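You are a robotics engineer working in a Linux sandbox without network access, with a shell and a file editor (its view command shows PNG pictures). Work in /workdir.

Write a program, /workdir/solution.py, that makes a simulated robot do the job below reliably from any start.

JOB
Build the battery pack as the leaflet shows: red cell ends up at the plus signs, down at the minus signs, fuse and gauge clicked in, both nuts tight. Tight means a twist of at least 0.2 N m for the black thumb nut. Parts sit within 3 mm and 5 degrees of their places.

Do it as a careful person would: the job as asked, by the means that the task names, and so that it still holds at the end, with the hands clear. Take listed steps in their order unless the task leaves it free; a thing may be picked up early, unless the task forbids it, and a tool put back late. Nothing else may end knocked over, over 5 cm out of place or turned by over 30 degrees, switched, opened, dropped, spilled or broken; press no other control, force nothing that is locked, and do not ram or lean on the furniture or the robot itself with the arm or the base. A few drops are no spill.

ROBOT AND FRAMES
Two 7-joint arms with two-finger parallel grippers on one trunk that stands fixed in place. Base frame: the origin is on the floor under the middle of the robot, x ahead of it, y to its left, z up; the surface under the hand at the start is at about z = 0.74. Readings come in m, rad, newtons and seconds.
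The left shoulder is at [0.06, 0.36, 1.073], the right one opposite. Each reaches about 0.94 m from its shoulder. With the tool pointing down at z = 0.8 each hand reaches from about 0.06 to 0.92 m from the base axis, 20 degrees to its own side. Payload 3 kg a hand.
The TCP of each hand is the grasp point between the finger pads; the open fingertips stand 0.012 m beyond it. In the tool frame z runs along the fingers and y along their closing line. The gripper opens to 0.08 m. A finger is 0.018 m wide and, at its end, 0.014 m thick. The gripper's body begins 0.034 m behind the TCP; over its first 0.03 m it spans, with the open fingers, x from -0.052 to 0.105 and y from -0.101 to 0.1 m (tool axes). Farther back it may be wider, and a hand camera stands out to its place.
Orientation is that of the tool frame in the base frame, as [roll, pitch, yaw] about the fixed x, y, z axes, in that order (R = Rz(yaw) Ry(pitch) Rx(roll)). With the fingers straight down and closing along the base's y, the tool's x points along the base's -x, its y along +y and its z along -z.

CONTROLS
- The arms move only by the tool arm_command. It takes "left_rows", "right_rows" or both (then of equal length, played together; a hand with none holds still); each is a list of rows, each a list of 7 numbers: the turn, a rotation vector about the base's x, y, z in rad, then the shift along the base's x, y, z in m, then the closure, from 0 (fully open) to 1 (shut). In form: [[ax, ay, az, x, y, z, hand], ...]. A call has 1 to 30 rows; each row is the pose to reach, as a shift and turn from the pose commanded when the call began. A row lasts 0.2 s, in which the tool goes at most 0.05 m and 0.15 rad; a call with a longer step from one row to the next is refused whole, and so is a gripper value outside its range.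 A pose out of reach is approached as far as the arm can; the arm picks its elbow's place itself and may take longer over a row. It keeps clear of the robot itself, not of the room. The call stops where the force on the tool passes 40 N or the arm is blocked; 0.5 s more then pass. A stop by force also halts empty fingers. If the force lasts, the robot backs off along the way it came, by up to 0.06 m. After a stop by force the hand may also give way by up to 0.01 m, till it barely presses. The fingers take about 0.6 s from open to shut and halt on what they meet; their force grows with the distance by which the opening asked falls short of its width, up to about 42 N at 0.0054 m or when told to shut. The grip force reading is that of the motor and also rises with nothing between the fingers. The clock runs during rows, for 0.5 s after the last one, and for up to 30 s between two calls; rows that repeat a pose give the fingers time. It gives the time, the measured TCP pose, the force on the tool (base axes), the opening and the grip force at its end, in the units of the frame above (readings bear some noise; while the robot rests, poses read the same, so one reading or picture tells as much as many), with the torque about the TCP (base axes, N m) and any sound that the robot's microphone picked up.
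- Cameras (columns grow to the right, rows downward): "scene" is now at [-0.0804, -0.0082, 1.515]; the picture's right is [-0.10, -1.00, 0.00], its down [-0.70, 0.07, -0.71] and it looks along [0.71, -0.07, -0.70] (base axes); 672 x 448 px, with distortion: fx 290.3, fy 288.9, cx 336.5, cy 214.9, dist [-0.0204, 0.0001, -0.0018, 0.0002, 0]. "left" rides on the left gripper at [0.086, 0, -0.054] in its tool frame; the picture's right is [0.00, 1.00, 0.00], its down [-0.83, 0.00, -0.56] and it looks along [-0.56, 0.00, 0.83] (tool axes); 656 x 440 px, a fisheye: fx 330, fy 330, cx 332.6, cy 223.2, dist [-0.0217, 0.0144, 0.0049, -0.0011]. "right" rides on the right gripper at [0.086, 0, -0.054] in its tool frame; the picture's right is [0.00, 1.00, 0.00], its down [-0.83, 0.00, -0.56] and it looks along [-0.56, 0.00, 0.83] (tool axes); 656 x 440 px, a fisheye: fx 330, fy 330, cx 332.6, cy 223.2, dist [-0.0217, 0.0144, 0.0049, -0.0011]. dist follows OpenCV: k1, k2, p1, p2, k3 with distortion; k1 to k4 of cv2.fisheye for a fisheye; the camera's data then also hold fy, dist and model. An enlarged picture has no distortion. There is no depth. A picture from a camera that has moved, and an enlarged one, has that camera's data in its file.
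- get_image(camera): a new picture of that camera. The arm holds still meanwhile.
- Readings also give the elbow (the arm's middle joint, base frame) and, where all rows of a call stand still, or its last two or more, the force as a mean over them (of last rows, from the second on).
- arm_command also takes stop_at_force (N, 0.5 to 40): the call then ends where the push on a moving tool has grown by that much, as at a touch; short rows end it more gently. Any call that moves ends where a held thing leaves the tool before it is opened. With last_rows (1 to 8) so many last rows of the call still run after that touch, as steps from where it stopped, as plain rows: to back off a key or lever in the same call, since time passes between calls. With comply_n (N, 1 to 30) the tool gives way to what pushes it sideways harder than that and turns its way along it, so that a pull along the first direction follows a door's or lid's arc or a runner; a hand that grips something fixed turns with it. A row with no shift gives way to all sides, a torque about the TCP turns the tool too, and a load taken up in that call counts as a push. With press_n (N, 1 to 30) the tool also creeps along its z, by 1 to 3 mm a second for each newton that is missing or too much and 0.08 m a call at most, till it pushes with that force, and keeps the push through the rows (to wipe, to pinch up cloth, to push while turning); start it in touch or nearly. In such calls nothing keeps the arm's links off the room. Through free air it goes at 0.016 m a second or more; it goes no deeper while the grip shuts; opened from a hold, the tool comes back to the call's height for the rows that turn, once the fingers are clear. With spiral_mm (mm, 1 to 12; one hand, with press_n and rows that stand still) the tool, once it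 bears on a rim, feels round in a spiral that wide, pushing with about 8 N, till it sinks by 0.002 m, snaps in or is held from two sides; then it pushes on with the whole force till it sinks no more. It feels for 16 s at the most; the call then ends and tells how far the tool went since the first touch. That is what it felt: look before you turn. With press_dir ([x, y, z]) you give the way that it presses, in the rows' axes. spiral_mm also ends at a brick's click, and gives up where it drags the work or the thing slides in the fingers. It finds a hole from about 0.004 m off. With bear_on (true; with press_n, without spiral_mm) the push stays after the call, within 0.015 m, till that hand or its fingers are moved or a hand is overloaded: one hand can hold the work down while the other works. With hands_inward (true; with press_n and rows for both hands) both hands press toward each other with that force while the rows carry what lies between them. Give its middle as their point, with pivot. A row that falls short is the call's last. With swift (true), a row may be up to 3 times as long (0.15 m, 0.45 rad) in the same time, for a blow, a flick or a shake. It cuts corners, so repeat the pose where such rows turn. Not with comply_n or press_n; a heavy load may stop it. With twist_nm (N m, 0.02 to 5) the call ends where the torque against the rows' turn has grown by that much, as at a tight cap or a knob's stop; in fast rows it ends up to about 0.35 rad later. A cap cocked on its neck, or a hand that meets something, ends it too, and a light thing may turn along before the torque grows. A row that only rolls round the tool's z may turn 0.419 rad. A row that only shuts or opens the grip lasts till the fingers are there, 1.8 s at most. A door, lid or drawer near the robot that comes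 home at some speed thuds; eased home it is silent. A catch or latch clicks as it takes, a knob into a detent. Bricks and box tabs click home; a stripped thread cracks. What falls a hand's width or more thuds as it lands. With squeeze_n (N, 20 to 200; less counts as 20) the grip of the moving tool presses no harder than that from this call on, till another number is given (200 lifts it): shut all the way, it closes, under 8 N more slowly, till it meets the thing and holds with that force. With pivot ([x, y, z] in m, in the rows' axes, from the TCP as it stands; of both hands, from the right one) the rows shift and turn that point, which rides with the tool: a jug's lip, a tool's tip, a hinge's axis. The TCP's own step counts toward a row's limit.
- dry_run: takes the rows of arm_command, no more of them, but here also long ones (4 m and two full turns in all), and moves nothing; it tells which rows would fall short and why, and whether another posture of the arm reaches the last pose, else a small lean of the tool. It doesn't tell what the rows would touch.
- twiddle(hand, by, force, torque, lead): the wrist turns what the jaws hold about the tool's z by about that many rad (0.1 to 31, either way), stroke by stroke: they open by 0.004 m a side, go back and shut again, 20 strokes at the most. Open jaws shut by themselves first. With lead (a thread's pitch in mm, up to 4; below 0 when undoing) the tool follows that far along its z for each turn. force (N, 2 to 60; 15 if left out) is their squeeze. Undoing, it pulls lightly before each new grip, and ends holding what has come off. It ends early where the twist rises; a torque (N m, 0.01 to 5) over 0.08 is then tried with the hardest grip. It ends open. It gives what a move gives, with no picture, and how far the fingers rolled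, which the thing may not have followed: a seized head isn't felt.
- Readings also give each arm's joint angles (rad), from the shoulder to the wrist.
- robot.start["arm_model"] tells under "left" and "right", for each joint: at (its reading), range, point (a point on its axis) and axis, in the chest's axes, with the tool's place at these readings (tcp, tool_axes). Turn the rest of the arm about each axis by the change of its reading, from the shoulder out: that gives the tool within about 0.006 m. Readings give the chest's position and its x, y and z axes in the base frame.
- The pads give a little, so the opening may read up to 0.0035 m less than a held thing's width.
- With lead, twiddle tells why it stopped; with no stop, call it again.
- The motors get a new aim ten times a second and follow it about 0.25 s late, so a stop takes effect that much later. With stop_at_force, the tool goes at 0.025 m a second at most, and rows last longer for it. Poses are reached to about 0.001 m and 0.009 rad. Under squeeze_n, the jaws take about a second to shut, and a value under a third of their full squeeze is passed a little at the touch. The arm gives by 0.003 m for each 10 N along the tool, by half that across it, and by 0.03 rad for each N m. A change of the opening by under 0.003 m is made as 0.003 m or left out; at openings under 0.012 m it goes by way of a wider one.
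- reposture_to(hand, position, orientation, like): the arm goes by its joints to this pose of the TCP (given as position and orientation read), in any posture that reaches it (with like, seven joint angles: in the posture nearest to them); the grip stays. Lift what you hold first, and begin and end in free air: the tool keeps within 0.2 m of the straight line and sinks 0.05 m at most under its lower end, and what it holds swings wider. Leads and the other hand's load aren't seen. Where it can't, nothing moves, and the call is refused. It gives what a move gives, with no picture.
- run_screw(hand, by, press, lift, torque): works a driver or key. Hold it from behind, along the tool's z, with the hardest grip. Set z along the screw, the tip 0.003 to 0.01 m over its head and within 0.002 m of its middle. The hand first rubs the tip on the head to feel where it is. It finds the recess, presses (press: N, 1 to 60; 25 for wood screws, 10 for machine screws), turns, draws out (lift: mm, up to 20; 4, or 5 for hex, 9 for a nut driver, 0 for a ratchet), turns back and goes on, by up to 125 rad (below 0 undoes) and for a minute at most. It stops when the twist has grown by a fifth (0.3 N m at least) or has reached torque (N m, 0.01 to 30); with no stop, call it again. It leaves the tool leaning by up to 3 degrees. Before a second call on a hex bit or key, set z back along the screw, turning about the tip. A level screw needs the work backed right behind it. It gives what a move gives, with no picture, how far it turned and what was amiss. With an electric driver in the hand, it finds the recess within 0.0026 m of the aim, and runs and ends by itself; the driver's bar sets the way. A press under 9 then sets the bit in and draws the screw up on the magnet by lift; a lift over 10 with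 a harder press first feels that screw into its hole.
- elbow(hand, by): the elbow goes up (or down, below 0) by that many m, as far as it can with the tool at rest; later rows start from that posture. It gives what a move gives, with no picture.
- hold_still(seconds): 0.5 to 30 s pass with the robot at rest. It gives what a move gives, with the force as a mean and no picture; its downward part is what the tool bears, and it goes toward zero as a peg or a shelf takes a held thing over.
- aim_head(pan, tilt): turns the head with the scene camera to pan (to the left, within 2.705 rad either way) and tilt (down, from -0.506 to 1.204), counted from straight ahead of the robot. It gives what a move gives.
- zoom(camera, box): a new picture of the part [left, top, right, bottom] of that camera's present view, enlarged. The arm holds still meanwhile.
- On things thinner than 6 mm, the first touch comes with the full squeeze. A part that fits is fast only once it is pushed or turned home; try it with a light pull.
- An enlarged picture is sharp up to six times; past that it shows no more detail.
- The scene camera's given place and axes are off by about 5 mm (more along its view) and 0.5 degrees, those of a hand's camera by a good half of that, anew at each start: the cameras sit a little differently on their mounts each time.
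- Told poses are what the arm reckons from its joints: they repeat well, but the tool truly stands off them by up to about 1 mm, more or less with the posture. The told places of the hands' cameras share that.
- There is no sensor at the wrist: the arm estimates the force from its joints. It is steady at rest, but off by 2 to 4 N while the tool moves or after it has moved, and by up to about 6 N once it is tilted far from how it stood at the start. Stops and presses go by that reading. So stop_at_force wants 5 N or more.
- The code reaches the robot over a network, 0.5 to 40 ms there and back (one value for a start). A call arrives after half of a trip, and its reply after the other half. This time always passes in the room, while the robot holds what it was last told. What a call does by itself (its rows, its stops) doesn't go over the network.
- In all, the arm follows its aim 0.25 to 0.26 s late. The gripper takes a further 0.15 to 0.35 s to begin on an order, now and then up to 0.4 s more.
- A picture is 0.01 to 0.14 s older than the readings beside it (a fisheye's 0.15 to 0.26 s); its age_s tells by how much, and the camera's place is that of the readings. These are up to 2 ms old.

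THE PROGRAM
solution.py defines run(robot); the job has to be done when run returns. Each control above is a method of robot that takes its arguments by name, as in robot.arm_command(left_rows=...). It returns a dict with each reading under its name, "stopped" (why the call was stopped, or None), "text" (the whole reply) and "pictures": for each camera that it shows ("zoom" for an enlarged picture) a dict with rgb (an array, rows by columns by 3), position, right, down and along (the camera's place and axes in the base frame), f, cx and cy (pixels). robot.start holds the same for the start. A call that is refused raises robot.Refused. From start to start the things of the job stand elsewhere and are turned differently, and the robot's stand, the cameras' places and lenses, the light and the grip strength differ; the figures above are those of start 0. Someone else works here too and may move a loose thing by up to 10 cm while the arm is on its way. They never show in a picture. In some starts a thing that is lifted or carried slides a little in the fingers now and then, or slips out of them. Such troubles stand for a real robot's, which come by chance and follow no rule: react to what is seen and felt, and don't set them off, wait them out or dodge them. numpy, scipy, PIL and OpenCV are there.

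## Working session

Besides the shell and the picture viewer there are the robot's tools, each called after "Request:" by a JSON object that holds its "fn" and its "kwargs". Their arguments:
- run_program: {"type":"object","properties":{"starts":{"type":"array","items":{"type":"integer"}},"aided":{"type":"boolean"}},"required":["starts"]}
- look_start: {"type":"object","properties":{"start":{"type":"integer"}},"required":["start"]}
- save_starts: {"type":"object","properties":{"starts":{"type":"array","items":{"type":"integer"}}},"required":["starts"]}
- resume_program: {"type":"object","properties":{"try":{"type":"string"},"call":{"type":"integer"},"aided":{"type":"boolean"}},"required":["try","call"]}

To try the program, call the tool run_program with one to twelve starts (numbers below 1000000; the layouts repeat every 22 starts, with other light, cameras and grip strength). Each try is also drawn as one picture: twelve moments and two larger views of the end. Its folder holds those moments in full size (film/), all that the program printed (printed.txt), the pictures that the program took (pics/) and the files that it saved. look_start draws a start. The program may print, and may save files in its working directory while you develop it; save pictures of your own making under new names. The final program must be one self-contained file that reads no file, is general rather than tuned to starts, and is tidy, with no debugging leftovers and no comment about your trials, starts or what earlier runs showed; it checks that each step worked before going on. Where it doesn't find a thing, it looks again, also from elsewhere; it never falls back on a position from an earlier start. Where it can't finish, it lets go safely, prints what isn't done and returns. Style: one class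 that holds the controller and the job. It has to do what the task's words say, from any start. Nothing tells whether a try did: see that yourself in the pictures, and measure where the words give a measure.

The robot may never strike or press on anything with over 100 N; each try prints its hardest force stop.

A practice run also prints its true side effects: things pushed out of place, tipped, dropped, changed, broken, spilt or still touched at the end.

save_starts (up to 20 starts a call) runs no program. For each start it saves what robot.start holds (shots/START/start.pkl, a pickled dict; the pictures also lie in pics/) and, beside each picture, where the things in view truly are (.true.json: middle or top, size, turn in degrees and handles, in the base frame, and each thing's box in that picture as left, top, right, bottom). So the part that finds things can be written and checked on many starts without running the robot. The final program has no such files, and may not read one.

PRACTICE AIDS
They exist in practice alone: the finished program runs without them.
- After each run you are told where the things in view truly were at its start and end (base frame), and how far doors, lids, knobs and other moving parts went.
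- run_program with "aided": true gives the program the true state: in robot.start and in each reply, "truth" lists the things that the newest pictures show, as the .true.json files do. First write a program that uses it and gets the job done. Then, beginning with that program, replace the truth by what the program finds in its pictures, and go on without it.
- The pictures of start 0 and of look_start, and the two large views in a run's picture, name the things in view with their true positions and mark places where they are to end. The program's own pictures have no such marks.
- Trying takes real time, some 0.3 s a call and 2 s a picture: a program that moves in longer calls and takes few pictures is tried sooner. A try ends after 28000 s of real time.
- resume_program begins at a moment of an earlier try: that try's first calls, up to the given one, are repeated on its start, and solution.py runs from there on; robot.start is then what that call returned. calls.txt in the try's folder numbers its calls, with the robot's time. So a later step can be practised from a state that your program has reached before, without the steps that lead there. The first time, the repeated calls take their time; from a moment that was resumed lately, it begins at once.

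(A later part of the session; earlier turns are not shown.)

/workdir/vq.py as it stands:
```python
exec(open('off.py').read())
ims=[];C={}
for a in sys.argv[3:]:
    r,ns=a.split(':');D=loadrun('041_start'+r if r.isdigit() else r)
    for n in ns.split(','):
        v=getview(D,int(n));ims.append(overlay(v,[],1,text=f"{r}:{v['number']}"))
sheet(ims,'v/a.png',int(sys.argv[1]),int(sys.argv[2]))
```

```bash
cd /workdir; python vq.py 2 520 065_start111:283,292; sed -n '/^28[4-9]\|^290/p' runs/065_start111/calls.txt | cut -c1-260
```

```text
284 531.2 s arm_command
285 533.3 s arm_command
286 535.4 s arm_command
287 536.1 s arm_command
288 537.2 s arm_command
289 538.4 s arm_command
290 539.9 s arm_command
```

View /workdir/v/a.png

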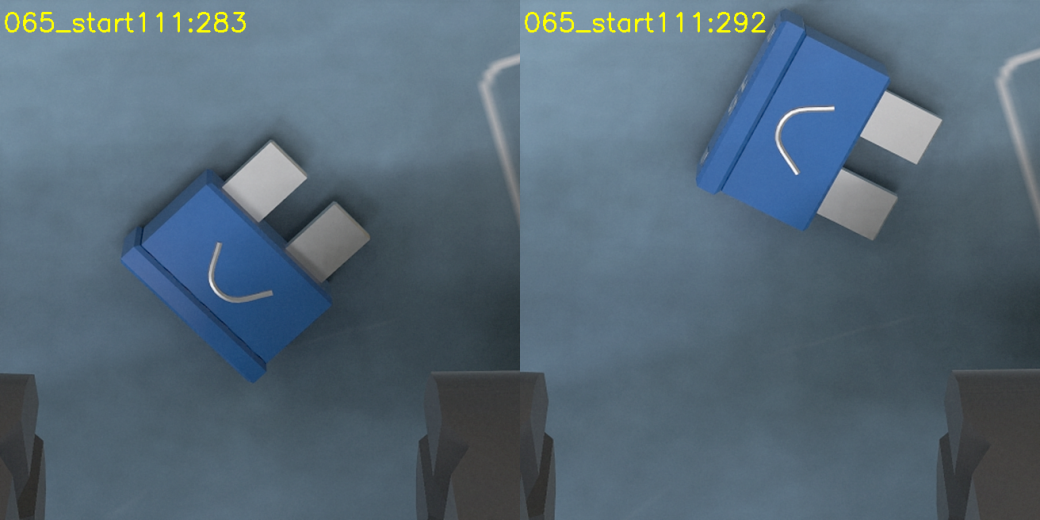

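View /workdir/runs/065_start116/film.png

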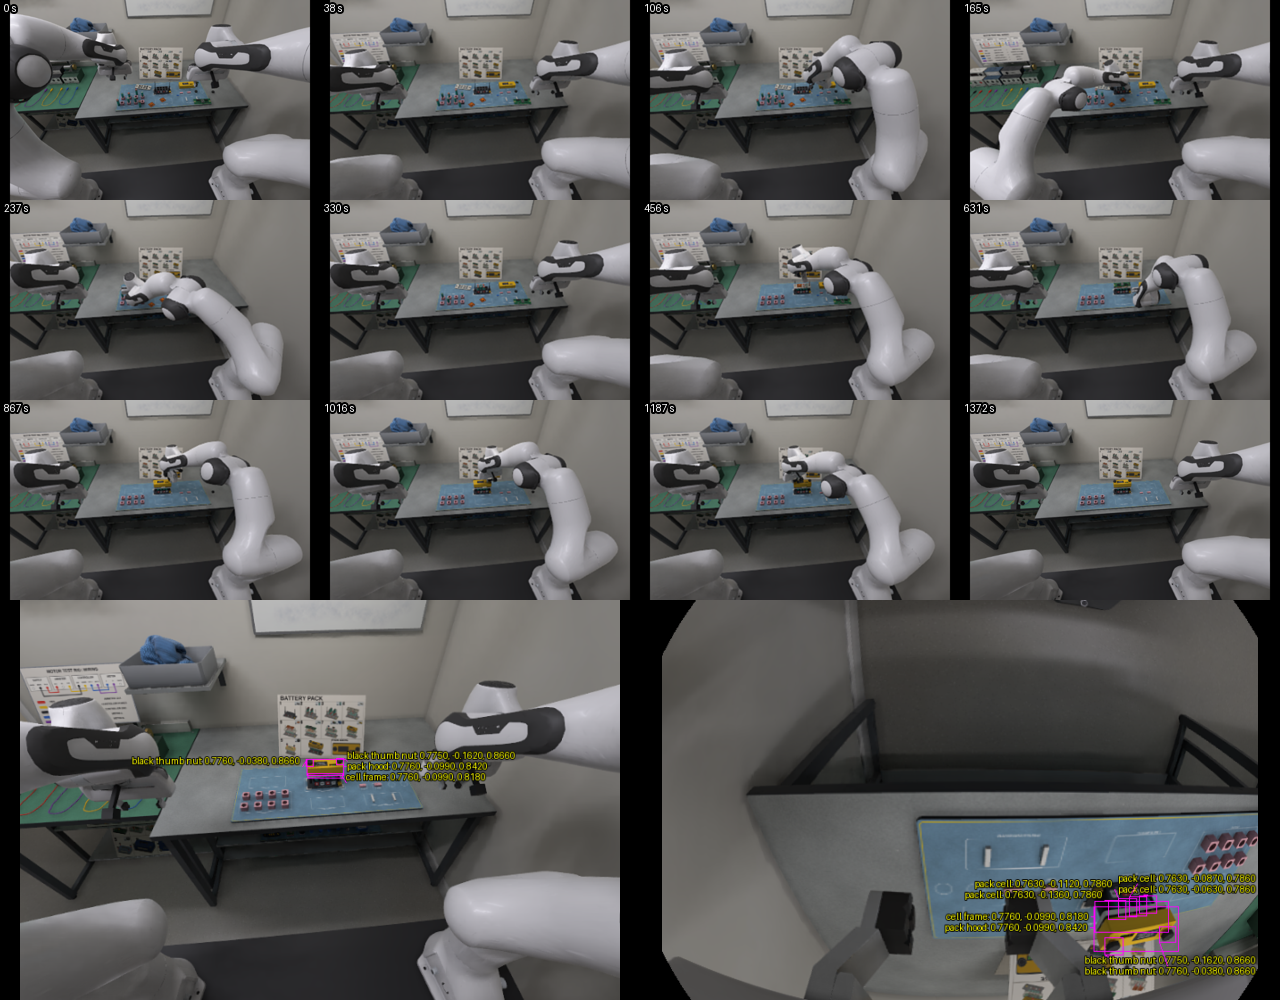

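```bash
cd /workdir; cat src/a_head.py src/b_shapes.py
```

```text
"""Builds the battery pack of the leaflet with two arms, guided by shape models of its parts.

The hand cameras find the holder, and then each loose part, by fitting the models' edges to their pictures.
A part goes to its seat in one or more hops; a hop takes it and puts it on a free spot (a stage), upright
into a foam block or the fuse's stand (a nest), or into the pack (its goal). Each hop ends with a look at
the part, and a part that is not where it should be is looked for and planned for anew.

Places and poses are 4 x 4 frames in the base frame, in m; the kit's measures are given in mm.
"""

from itertools import accumulate, product

import cv2
import numpy as np
from scipy import ndimage
from scipy.optimize import least_squares
from scipy.spatial import ConvexHull, cKDTree
from scipy.spatial.transform import Rotation

MM = 1e-3
DEG = np.pi / 180
X, Y, Z = np.eye(3)
DOWN = np.diag([-1.0, 1.0, -1.0])

# An edge is sought where one of these mixes of log(R, G, B) falls from its inside to its outside.
ANY, DARK, LIGHT, GREEN, YELLOW, WARM, BLUE, TEAL, RED = range(9)
MIXES = np.array([[0, 0, 0], [-.33, -.33, -.33], [.33, .33, .33], [-.6, 1, -.4], [.5, .5, -1],
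                  [1, 0, -1], [-1, 0, 1], [-1, 1, 0], [1, -1, 0]], np.float32)


def turn(vector):
    """The rotation matrix of a rotation vector."""
    return Rotation.from_rotvec(vector).as_matrix()


def turn_of(matrix):
    """The rotation vector of a matrix or a frame."""
    return Rotation.from_matrix(matrix[..., :3, :3]).as_rotvec()


def pose(position=(0, 0, 0), axes=np.eye(3)):
    """One frame, or many if several positions or axes are given."""
    result = np.zeros(np.broadcast_shapes(np.shape(position)[:-1], np.shape(axes)[:-2]) + (4, 4))
    result[..., :3, :3], result[..., :3, 3], result[..., 3, 3] = axes, position, 1
    return result


def spun(degrees):
    """Frames turned about z."""
    return pose(axes=turn(np.multiply.outer(np.multiply(degrees, DEG), Z)))


def inverse(frame):
    return pose(-frame[:3, :3].T @ frame[:3, 3], frame[:3, :3].T)


def carry(frame, points):
    """Points given in one frame, or in each of many, as seen from outside it."""
    if frame.ndim == 2:
        return points @ frame[:3, :3].T + frame[:3, 3]
    return points @ frame[:, :3, :3].transpose(0, 2, 1) + frame[:, None, :3, 3]


def shifted(frame, shift):
    return pose(frame[..., :3, 3] + shift, frame[..., :3, :3])


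def nudged(frame, change, about=None):
    """The frame shifted by change[:3] and turned by change[3:], at its own origin or in the frame about."""
    about = pose(frame[:3, 3]) if about is None else about
    return about @ pose(change[:3], turn(change[3:])) @ inverse(about) @ frame


def spreads(values):
    """Shifts in mm and turns in degrees, three of each by turns, in m and rad."""
    return np.multiply(values, np.resize(np.repeat([MM, DEG], 3), len(values)))


def unit(vectors):
    return vectors / (np.linalg.norm(vectors, axis=-1, keepdims=True) + 1e-12)


def oblong(length, width, z, at=(0, 0), radius=0.0):
    """A level rectangle with round corners, counterclockwise, in mm."""
    points = []
    for quarter, corner in enumerate([(1, 1), (-1, 1), (-1, -1), (1, -1)]):
        middle = np.add(at, np.multiply(corner, (length / 2 - radius, width / 2 - radius)))
        for angle in (quarter + np.linspace(0, 1, 4 if radius else 1)) * np.pi / 2:
            points.append([*(middle + radius * np.array([np.cos(angle), np.sin(angle)])), z])
    return np.array(points)


def circle(diameter, z, at=(0, 0), sides=32):
    angle = np.arange(sides) * 2 * np.pi / sides
    return np.stack([at[0] + diameter / 2 * np.cos(angle), at[1] + diameter / 2 * np.sin(angle),
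                     np.full(sides, z)], 1)


def block(length, width, low, high, at=(0, 0), radius=0.0, bevel=0.0):
    """The corners of an upright box with round or bevelled edges."""
    inner = (length - 2 * bevel, width - 2 * bevel)
    rings = [oblong(*inner, z, at, radius) for z in (low, high)]
    if bevel:
        rings += [oblong(*size, z, at) for z in (low + bevel, high - bevel)
                  for size in ((length, inner[1]), (inner[0], width))]
    return np.vstack(rings)


def rod(diameter, low, high, at=(0, 0), sides=32):
    """The corners of an upright cylinder."""
    return np.vstack([circle(diameter, z, at, sides) for z in (low, high)])


def upright(loop, y):
    """A level loop stood up on the wall at y, facing away from the origin."""
    stood = np.stack([loop[:, 0], np.full(len(loop), y), loop[:, 1]], 1)
    return stood if y < 0 else stood[::-1]


def girth(points):
    """The middle one of the three extents of these points, from mm to m."""
    return np.median(np.ptp(points, axis=0)) * MM


def shape(solids, marks=(), bands=(), spacing=2.0):
    """A model from convex solids (corners, outline mix, crease mix), flat marks (loop, mix)
    and the edges of bands round its z axis (loop, the way out of the band, mix)."""
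    planes, corners, lines = [], [], []
    for points, rim, crease in solids:
        hull = ConvexHull(points)
        planes.append(np.unique(hull.equations.round(6), axis=0) * [1, 1, 1, MM])
        corners.append(points[hull.vertices] * MM)
        for face, neighbours in enumerate(hull.neighbors):
            for skipped, other in enumerate(neighbours):
                one, two = hull.equations[face, :3], hull.equations[other, :3]
                if other > face and one @ two < 0.9999 and rim is not None:
                    start, end = points[np.delete(hull.simplices[face], skipped)]
                    sharp = crease is not None and one @ two < 0.5
                    lines.append((start, end, one, two, one + two, rim, crease if sharp else -1, girth(points)))
    for loop, mix in marks:
        following = np.roll(loop, -1, axis=0)
        normal = unit(np.cross(loop, following).sum(0))
        lines += [(start, end, normal, normal, np.cross(end - start, normal), -1, mix, girth(loop))
                  for start, end in zip(loop, following)]
    for loop, out, mix in bands:
        for start, end in zip(loop, np.roll(loop, -1, axis=0)):
            normal = unit((start + end) * [1, 1, 0])
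            lines.append((start, end, normal, normal, out, -1, mix, girth(loop)))
    samples = []
    for start, end, *rest in lines:
        length = np.linalg.norm(end - start)
        count = max(1, round(length / spacing))
        samples += [((start + (end - start) * (k + 0.5) / count) * MM, (end - start) / length, *rest,
                     length / count / spacing) for k in range(count)]
    names = ("point", "tangent", "face1", "face2", "out", "rim", "crease", "girth", "weight")
    model = {name: np.array(column) for name, column in zip(names, zip(*samples))}
    return dict(model, planes=planes, corners=corners, extent=np.vstack(corners))


def fluted(model, count, depth):
    """The model with a groove of this depth in each of the sides of its first solid, whose outline is dark."""
    points, planes = model["point"], model["planes"][0]
    wave = abs(np.cos(count / 2 * np.arctan2(points[:, 1], points[:, 0]))) ** 3 * (model["rim"] == DARK)
    points -= depth * MM * wave[:, None] * unit(points * [1, 1, 0])
    planes[:, 3] += 1.1 * depth * MM * np.linalg.norm(planes[:, :2], axis=1)
    return model


def skin(solids, spacing):
    """Points spread over the surfaces of convex solids (corners in m), their corners among them."""
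    points = [np.vstack(solids)]
    for corners in solids:
        for a, b, c in corners[ConvexHull(corners).simplices]:
            count = int(2 * max(np.linalg.norm(side) for side in (b - a, c - a, c - b)) / spacing) + 1
            one, two = (share.ravel() / count for share in np.indices((count + 1, count + 1)))
            points.append((a + one[:, None] * (b - a) + two[:, None] * (c - a))[one + two <= 1.001])
    points = np.vstack(points)
    first = np.unique(np.floor(points / spacing), axis=0, return_index=True)[1]
    return points[np.union1d(first, np.arange(sum(map(len, solids))))]


def widened(heights, reach):
    """A map of heights in which all is wider by so many cells."""
    return cv2.dilate(heights, cv2.getStructuringElement(cv2.MORPH_ELLIPSE, (2 * reach + 1,) * 2))


def attitude(swing, yaw):
    """Tool axes: straight down with that yaw, then leant by the level rotation vector swing."""
    return turn(swing) @ turn(np.multiply.outer(yaw, Z)) @ DOWN


def swing_and_yaw(tool):
    """The inverse of attitude."""
    across = np.cross(-Z, tool[:3, 2])
    swing = unit(across) * np.arctan2(np.linalg.norm(across), -tool[2, 2])
    level = turn(-swing) @ tool[:3, :3] @ DOWN
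    return swing, np.arctan2(level[1, 0], level[0, 0])


def wrapped(angle):
    return (angle + np.pi) % (2 * np.pi) - np.pi


# The kit, in mm. In each part's own frame x points right and y back as the leaflet shows it, z up.
POSTS = [(-62, 0), (62, 0)]
PEGS = [(-24, 0), (24, 0)]
PLUS_SLOTS = [(x, y) for x in (-36, 12) for y in (12, -12)]
MINUS_SLOTS = [(x, y) for x in (-12, 36) for y in (12, -12)]
FOAMS = [(x, y) for x in (-173, -227, -281, -335) for y in (-125, -63)]
FOAM_TOP = 22
FUSE_STAND, GAUGE_STAND = (165, -36.3, 9.4), (232, -36.6, 9.2)
FUSE_SOCKET, GAUGE_SOCKET, SOCKET_TOP = (-34, -10), (34, -11), 10.6
SOCKETS = dict(fuse=FUSE_SOCKET, gauge=GAUGE_SOCKET)
PINS = [(2.54 * k, 3) for k in range(-3, 4)] + [(-7.62, -3), (-5.08, -3)]
BLADES = [(-4.6, 0), (4.6, 0)]
MAT_TOP = 0.748
WALL = 0.65      # the hands stay within so many m to the right of the holder, as the table ends at a wall
FLIPPED, ON_BACK, ON_FRONT = (pose(axes=turn(X * angle * DEG)) for angle in (180, -90, 90))
FACES = np.array([pose(), FLIPPED, ON_BACK, ON_FRONT, ON_BACK @ spun(90), ON_BACK @ spun(-90)])
SEATS = dict(holder=0, cell=38.4, frame=59.5, link=71, board=80.6, fuse=91.2, gauge=91.2, hood=78.5, nut=110.5)
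STEPS = [("holder", "holder", [(0, 0)], pose()),
         ("cells with the red end up", "cell", PLUS_SLOTS, pose()),
         ("cells with the red end down", "cell", MINUS_SLOTS, FLIPPED),
         ("frame", "frame", [(0, 0)], pose()), ("link plates", "link", PEGS, pose()),
         ("board", "board", [(0, 0)], pose()), ("fuse", "fuse", [FUSE_SOCKET], pose()),
         ("gauge", "gauge", [GAUGE_SOCKET], pose()), ("hood", "hood", [(0, 0)], pose()),
         ("thumb nuts", "nut", POSTS, pose())]
LOPSIDED = ("holder", "board", "hood")   # these look much the same, but are not, when turned end for end
FASTENERS = ("fuse", "gauge", "nut")     # these are home only once they have clicked or are tight
THREAD = 6.2     # how far a nut runs down its post, at 1 mm a turn

STROKE = 90      # by how many degrees a nut is turned with one grip
ARC = np.linspace(0, STROKE, 13)
PLAY = 8 * MM    # by how much the jaws open wider than what they take
HOP = 3.0        # the cost of setting a part down on the way, against those of grips and postures
ROUGH = 2.5      # the cost of a grip in which the part may turn

# The hand, in mm in the tool's frame; a finger as it stands when shut.
CAMERA_AXES = np.array([[0, 1, 0], [-0.83, 0, -0.56], [-0.56, 0, 0.83]])
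FINGER = [np.vstack([oblong(13, 14, 12, (0, 7)), block(18, 14, -6, 9.5, (0, 7))]),
          np.vstack([oblong(18, 6, -6, (0, 11)), block(21, 15.5, -37, -27, (0, 18.75))])]
PALM = [np.vstack([oblong(34, 180, -35), oblong(42, 204, -46), oblong(64, 204, -103)]),
        block(20, 30, -78, -44, (-42, 0)), block(24, 22, -21, 1) @ CAMERA_AXES + [86, 0, -54],
        np.vstack([oblong(9, 10, -61, (85, 0)), oblong(9, 10, -84, (28, 0))]),
        rod(100, -160, -103, sides=12), rod(150, -260, -170, sides=12)]
REACH = 0.7194   # from the shoulder to the wrist at full stretch
# The wrist and the forearm as balls of this radius, at so many m along the wrist's hinge and along the forearm.
BALL, BALLS = 0.05, np.array([(0, 0), (0.04, 0), (0.08, 0), (0.08, -0.06), (0.08, -0.12), (0, -0.12)])


def make_models():
    """The shapes of the kit's parts and of the things that stand round them."""
    holder = shape(
        [(block(150, 64, 0, 6, radius=4), None, None), (block(104, 56, 6, 38, radius=5), DARK, ANY),
         (block(16, 15.6, 6, 15.5, (66, -20), bevel=1), YELLOW, None)]
        + [(rod(10.9, 6, 59, at, 24), DARK, ANY) for at in POSTS]
        + [(np.vstack([rod(5.8, 59, 115, at, 24), circle(3, 117, at, 24)]), ANY, None) for at in POSTS],
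        [(circle(19, 38, at), DARK) for at in PLUS_SLOTS + MINUS_SLOTS]
        + [(upright(oblong(17.2, 17.3, 0, (x, 23.8), 2), -28), mix)
           for slots, mix in ((PLUS_SLOTS, RED), (MINUS_SLOTS, LIGHT)) for x, _ in slots[::2]])
    mat = shape([(block(768, 329, -8, 0, (0, -25), 8), None, None)],
                [(oblong(762.7, 323.4, 0, (0, -25), 6), YELLOW), (oblong(757.8, 317.8, 0, (0, -25), 4), BLUE)],
                spacing=10)
    stand = shape([(block(27, 14, -9, 0, radius=0.8), WARM, None)], [(oblong(6.1, 1.7, 0, at), DARK) for at in BLADES],
                  spacing=1)
    rails = shape([(block(30, 16, 0, GAUGE_STAND[2], GAUGE_STAND[:2]), WARM, None)]
                  + [(block(6.3, 40, 0, 8, (x, -120)), WARM, None) for x in (191, 281)])
    foam = shape([(block(27.8, 27.8, 0, FOAM_TOP, radius=3), WARM, LIGHT)], [(circle(19.5, FOAM_TOP), DARK)],
                 spacing=1.5)
    cell = shape([(np.vstack([rod(18.4, -31.8, 31.3), rod(17, -32.5, 32)]), TEAL, None)],
                 [(circle(15.2, 32), RED), (circle(7.4, 32.05, sides=16), BLUE), (circle(14, -32.5)[::-1], RED)],
                 [(circle(18.41, 26), Z, RED), (circle(18.41, 21), -Z, RED)])
    frame = shape(
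        [(block(144, 54, 0, 10, radius=4.7), ANY, LIGHT)] + [(rod(14, 10, 21, at, 24), ANY, None) for at in POSTS]
        + [(np.vstack([block(7, 7, 10, 17.5, at), oblong(4, 4, 20.2, at)]), ANY, None) for at in PEGS],
        [(circle(19.6, 10, at), ANY) for at in PLUS_SLOTS + MINUS_SLOTS]
        + [(circle(7, 21, at, 16), DARK) for at in POSTS])
    link = shape([(block(43, 43, 0, 1.5, radius=6), WARM, None), (block(18, 18, 1.5, 9.5, radius=2), ANY, ANY)],
                 [(oblong(7.7, 7.7, 9.5), DARK)], spacing=1.5)
    board = shape(
        [(block(140, 50, 0, 1.6, radius=3), GREEN, None), (block(22, 30, 1.6, 14.6), ANY, None),
         (block(24, 11.1, 1.6, SOCKET_TOP, FUSE_SOCKET, 1), DARK, ANY),
         (block(28, 13, 1.6, SOCKET_TOP, GAUGE_SOCKET, 1), DARK, ANY)],
        [(circle(14.1, 1.6, at), WARM) for at in POSTS] + [(circle(6.9, 1.6, at, 16), BLUE) for at in POSTS]
        + [(oblong(5.9, 1.4, SOCKET_TOP, np.add(FUSE_SOCKET, at)), DARK) for at in BLADES]
        + [(oblong(1.4, 1.4, SOCKET_TOP, np.add(GAUGE_SOCKET, at)), DARK) for at in PINS])
    fuse = shape([(block(18.3, 4.5, 0, 10.2, bevel=0.3), BLUE, None),
                  (block(19.3, 5.3, 9.6, 12.4, bevel=0.5), BLUE, None)]
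                 + [(block(5.25, 0.7, -7, 0.3, at), ANY, None) for at in BLADES],
                 [(oblong(1.5, 1.6, 12.45, (x, 0)), WARM) for x in (7.2, -7.2)], spacing=0.8)
    case = np.vstack([oblong(28 - 2 * inset, 12.9 - 2 * inset, z, radius=0.3 if inset else 0.9)
                      for inset, z in ((1.2, 0), (0, 1.2), (0, 11.7), (1.2, 12.9))])
    gauge = shape([(case, DARK, None)] + [(block(0.8, 0.8, -6.9, 0.3, at), ANY, None) for at in PINS],
                  [(oblong(3.9, 8.2, 13.1, (5 * k - 10, 0)), mix)
                   for k, mix in enumerate((RED, WARM, GREEN, GREEN, GREEN))], spacing=1.2)
    hood = shape([(block(148, 58, 0, 32, radius=4), YELLOW, ANY)],
                 [(circle(6.8, 32, at, 16), DARK) for at in POSTS]
                 + [(oblong(55.8, 29.8, 32, (-16, 0)), DARK), (oblong(29.6, 13.7, 32, (34, -11), 1.5), DARK)])
    lobes = circle(1, 0, sides=72) * np.resize(23.45 - 1.15 * np.cos(np.arange(6) * np.pi / 3), (72, 1)) + 17.1 * Z
    knob = carry(spun(15), np.vstack([rod(26.25, 6.5, 16.1, sides=12), circle(24.6, 17.1, sides=12)]))
    nut = fluted(shape([(knob, DARK, None), (rod(15, 0, 6.5), WARM, None)], [(lobes, ANY)], spacing=1.1), 12, 0.7)
    lean = turn(X * 62 * DEG).T
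    leaflet = shape([(np.vstack([oblong(420, 297, 0, (0, 148.5)) @ lean, oblong(420, 170, -2, (0, 86))]), LIGHT, None)],
                    [(oblong(133, 52.5, 0.1, (127.5, 45.8), 3) @ lean, YELLOW),
                     (oblong(50, 26.5, 0.1, (113, 44.8)) @ lean, DARK)], spacing=6)
    socket = shape([(block(26, 12, -9, 0), DARK, ANY)], spacing=1.5)
    return dict(leaflet=leaflet, holder=holder, mat=mat, stand=stand, rails=rails, foam=foam, socket=socket, cell=cell,
                frame=frame, link=link, board=board, fuse=fuse, gauge=gauge, hood=hood, nut=nut)


def pinches(point, closing, width, leans, cost=0.0, up=Z, lifts=(0,), rolls=(0,), sides=(1, -1)):
    """Ways to hold a part, as (tool frame in the part's frame, width, cost).

    The pads close along closing, centred over point, their lowest corners level with it or lifts higher."""
    result = []
    for lift, lean, roll, side in product(lifts, leans, rolls, sides):
        along = turn(side * closing * lean * DEG) @ -up
        axes = np.stack([np.cross(side * closing, along), side * closing, along], 1) @ turn(X * roll * DEG)
        pad = np.vstack([oblong(size, width + 4, z - 3) for size, z in ((13, 12), (18, 9.5))]) @ axes.T
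        centre = point + up * (lift - (pad @ up).min()) - 3 * axes[:, 2]
        result.append((pose(centre * MM, axes), width * MM,
                       cost + 0.3 * lift + 0.4 * (lean / 30) ** 2 + (roll / 8) ** 2))
    return result


def snatches(corners, up, low, leans, rolls=(0,), angles=range(0, 180, 15)):
    """Rough ways to hold these corners from any side, good enough to move a part to a better place."""
    result = []
    for angle in angles:
        closing = turn(up * angle * DEG) @ X
        across = np.cross(up, closing)
        reach = corners @ closing
        ends = [(corners[abs(reach - end) < 1.5] @ across).mean() for end in (reach.min(), reach.max())]
        point = closing * (reach.min() + reach.max()) / 2 + across * np.mean(ends) + up * low
        skew = min(abs(ends[0] - ends[1]) / np.ptp(reach), 1)
        result += pinches(point, closing, np.ptp(reach), leans, 3 * skew, up, rolls=rolls)
    return result


def make_kinds(models):
    """For each kind of part: how many there are, its symmetry, the ways it rests, its homes on the mat,
    its colours, the things that are of a like colour, and its grips."""
    leans = (0, 7, -7, 14, -14, 22, -22, 30, -30, 38, -38, 46, -46)
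    steep = (0, 15, -15, 30, -30, 40, -40, 45, -45, 50, -50)
    level, dark = [pose()], (0, -0.5, -0.5)
    darks = ("holder", "board", "hood", "nut", "gauge", "leaflet")
    warms = ("link", "hood", "foam", "stand", "rails", "leaflet")
    return dict(
        holder=dict(
            count=1, turns=1, rests=level, colours=[(dark, 0.45, 0.3)], like=darks,
            firm=[grip for at in POSTS for grip in pinches((*at, 92), X, 5.8, leans[:7])],
            touch=[grip for closing in spun(np.arange(-40, 41, 10))[:, :3, 1]
                   for grip in pinches((0, 0, 42), closing, 0, leans[:7])]),
        hood=dict(
            count=1, turns=1, rests=level, colours=[((0.5, 0.5, -1), 0.8, 0.4)], like=("link", "leaflet"),
            firm=[grip for x in (0, 20, -20, 38, -38, 55, -55)
                  for grip in pinches((x, 0, 18), Y, 58, leans, abs(x) / 50)],
            rough=[grip for roll in (6, 12, 17)
                   for grip in pinches((0, 0, 3 + roll / 4), Y, 58 + roll / 3, steep[:5], rolls=(roll, -roll))]),
        board=dict(
            count=1, turns=1, rests=level, colours=[((-0.6, 1, -0.4), 0.14, 0.25)], like=("cell",),
            firm=pinches((0, 0, 3.5), Y, 30, leans) + pinches((0, 6, 5), X, 22, leans, 2)
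            + [grip for x in (30, -30, 50, -50) for grip in pinches((x, 0, -3), Y, 50, leans, 2 + abs(x) / 50)]),
        frame=dict(
            count=1, turns=2, rests=level, colours=[((1, 0, 0), 0.3, 0.35)], like=warms,
            firm=[grip for x in (0, 20, 40) for grip in pinches((x, 0, 2.5), Y, 54, leans, x / 50)]
            + [grip for closing in (X, Y) for grip in pinches((24, 0, 11), closing, 7, leans, 3)],
            weak=pinches((58, 0, 2.5), Y, 54, leans, 1.2)),
        cell=dict(
            count=8, turns=24, rests=[pose(), FLIPPED], stands=level + list(spun(np.arange(0, 360, 45)) @ ON_BACK),
            nests=[(32.5, pose()), (32.5, FLIPPED)],
            homes=[((*at, 32.5), way) for at in FOAMS for way in (pose(), FLIPPED)],
            lifts=(22, 25, 29), colours=[((-1, 1, 0), 0.12, 0.1)], like=("cell", "board"),
            firm=[grip for up in (Z, -Z) for lean in leans
                  for grip in pinches(up * (12.5 - abs(lean) / 12), Y, 18.4, [lean], up=up, sides=[1])],
            weak=[grip for z in (15, -15) for grip in pinches((-7, 0, z), Y, 18.4, (38, -38, 45, -45), up=X)],
            rough=[grip for z, skew in product(range(-28, 29, 2), range(-16, 17, 4))
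                   for grip in pinches((-6, 0, z), turn(X * skew * DEG) @ Y, 18.4 + abs(skew) / 4,
                                       (0,) if skew else (0, 20, -20), (z / 22) ** 2 + abs(skew) / 8, X)]),
        link=dict(
            count=2, turns=4, rests=level, colours=[((1, 0, -1), 0.6, 0.35)], like=warms,
            firm=pinches((0, 0, 2.7), Y, 18, leans, lifts=(0, 2), sides=[1]),
            rough=snatches(models["link"]["corners"][1] / MM, Z, 2.5, range(-48, 49, 6), (0, 8, -8),
                           range(0, 90, 15))),
        fuse=dict(
            count=1, turns=2, rests=[ON_FRONT, ON_BACK], homes=[(FUSE_STAND, pose())],
            colours=[((-1, 0, 1), 0.25, 0.25)], like=("cell",),
            firm=pinches((0, 0, 2.5), Y, 5, leans[:9], sides=[1]),
            weak=pinches(9 * Z - 1.7 * Y, X, 18.6, np.outer((1, -1), (0, 15, 30, 34, 40, 46, 50, 53)).ravel(), up=Y),
            rough=snatches(np.vstack(models["fuse"]["corners"][:2]) / MM, Y, -1.7, leans[5:],
                           angles=range(-45, 46, 15))),
        nut=dict(
            count=2, turns=12, rests=level, colours=[(dark, 0.45, 0.5)], like=darks,
            firm=pinches((0, 0, 4), Y, 25.2, leans, sides=[1])),
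        gauge=dict(
            count=1, turns=1, rests=[ON_FRONT], stands=[ON_FRONT, ON_BACK], nests=[(FOAM_TOP, pose())],
            homes=[(GAUGE_STAND, way) for way in spun([0, 180])],
            colours=[(dark, 0.45, 0.45), ((0.7, 0.3, -1), 0.75, 0.03)], like=darks,
            firm=pinches((0, 0, 3), Y, 13, leans[:9]),
            weak=[grip for up in (Y, -Y) for grip in pinches(13 * Z - 5 * up, X, 28, steep, up=up, lifts=(0, 2, 4))],
            rough=[grip for up in (Y, -Y) for low in (-5, -1)
                   for grip in snatches(models["gauge"]["extent"] / MM, up, low, steep[:7])]))
```

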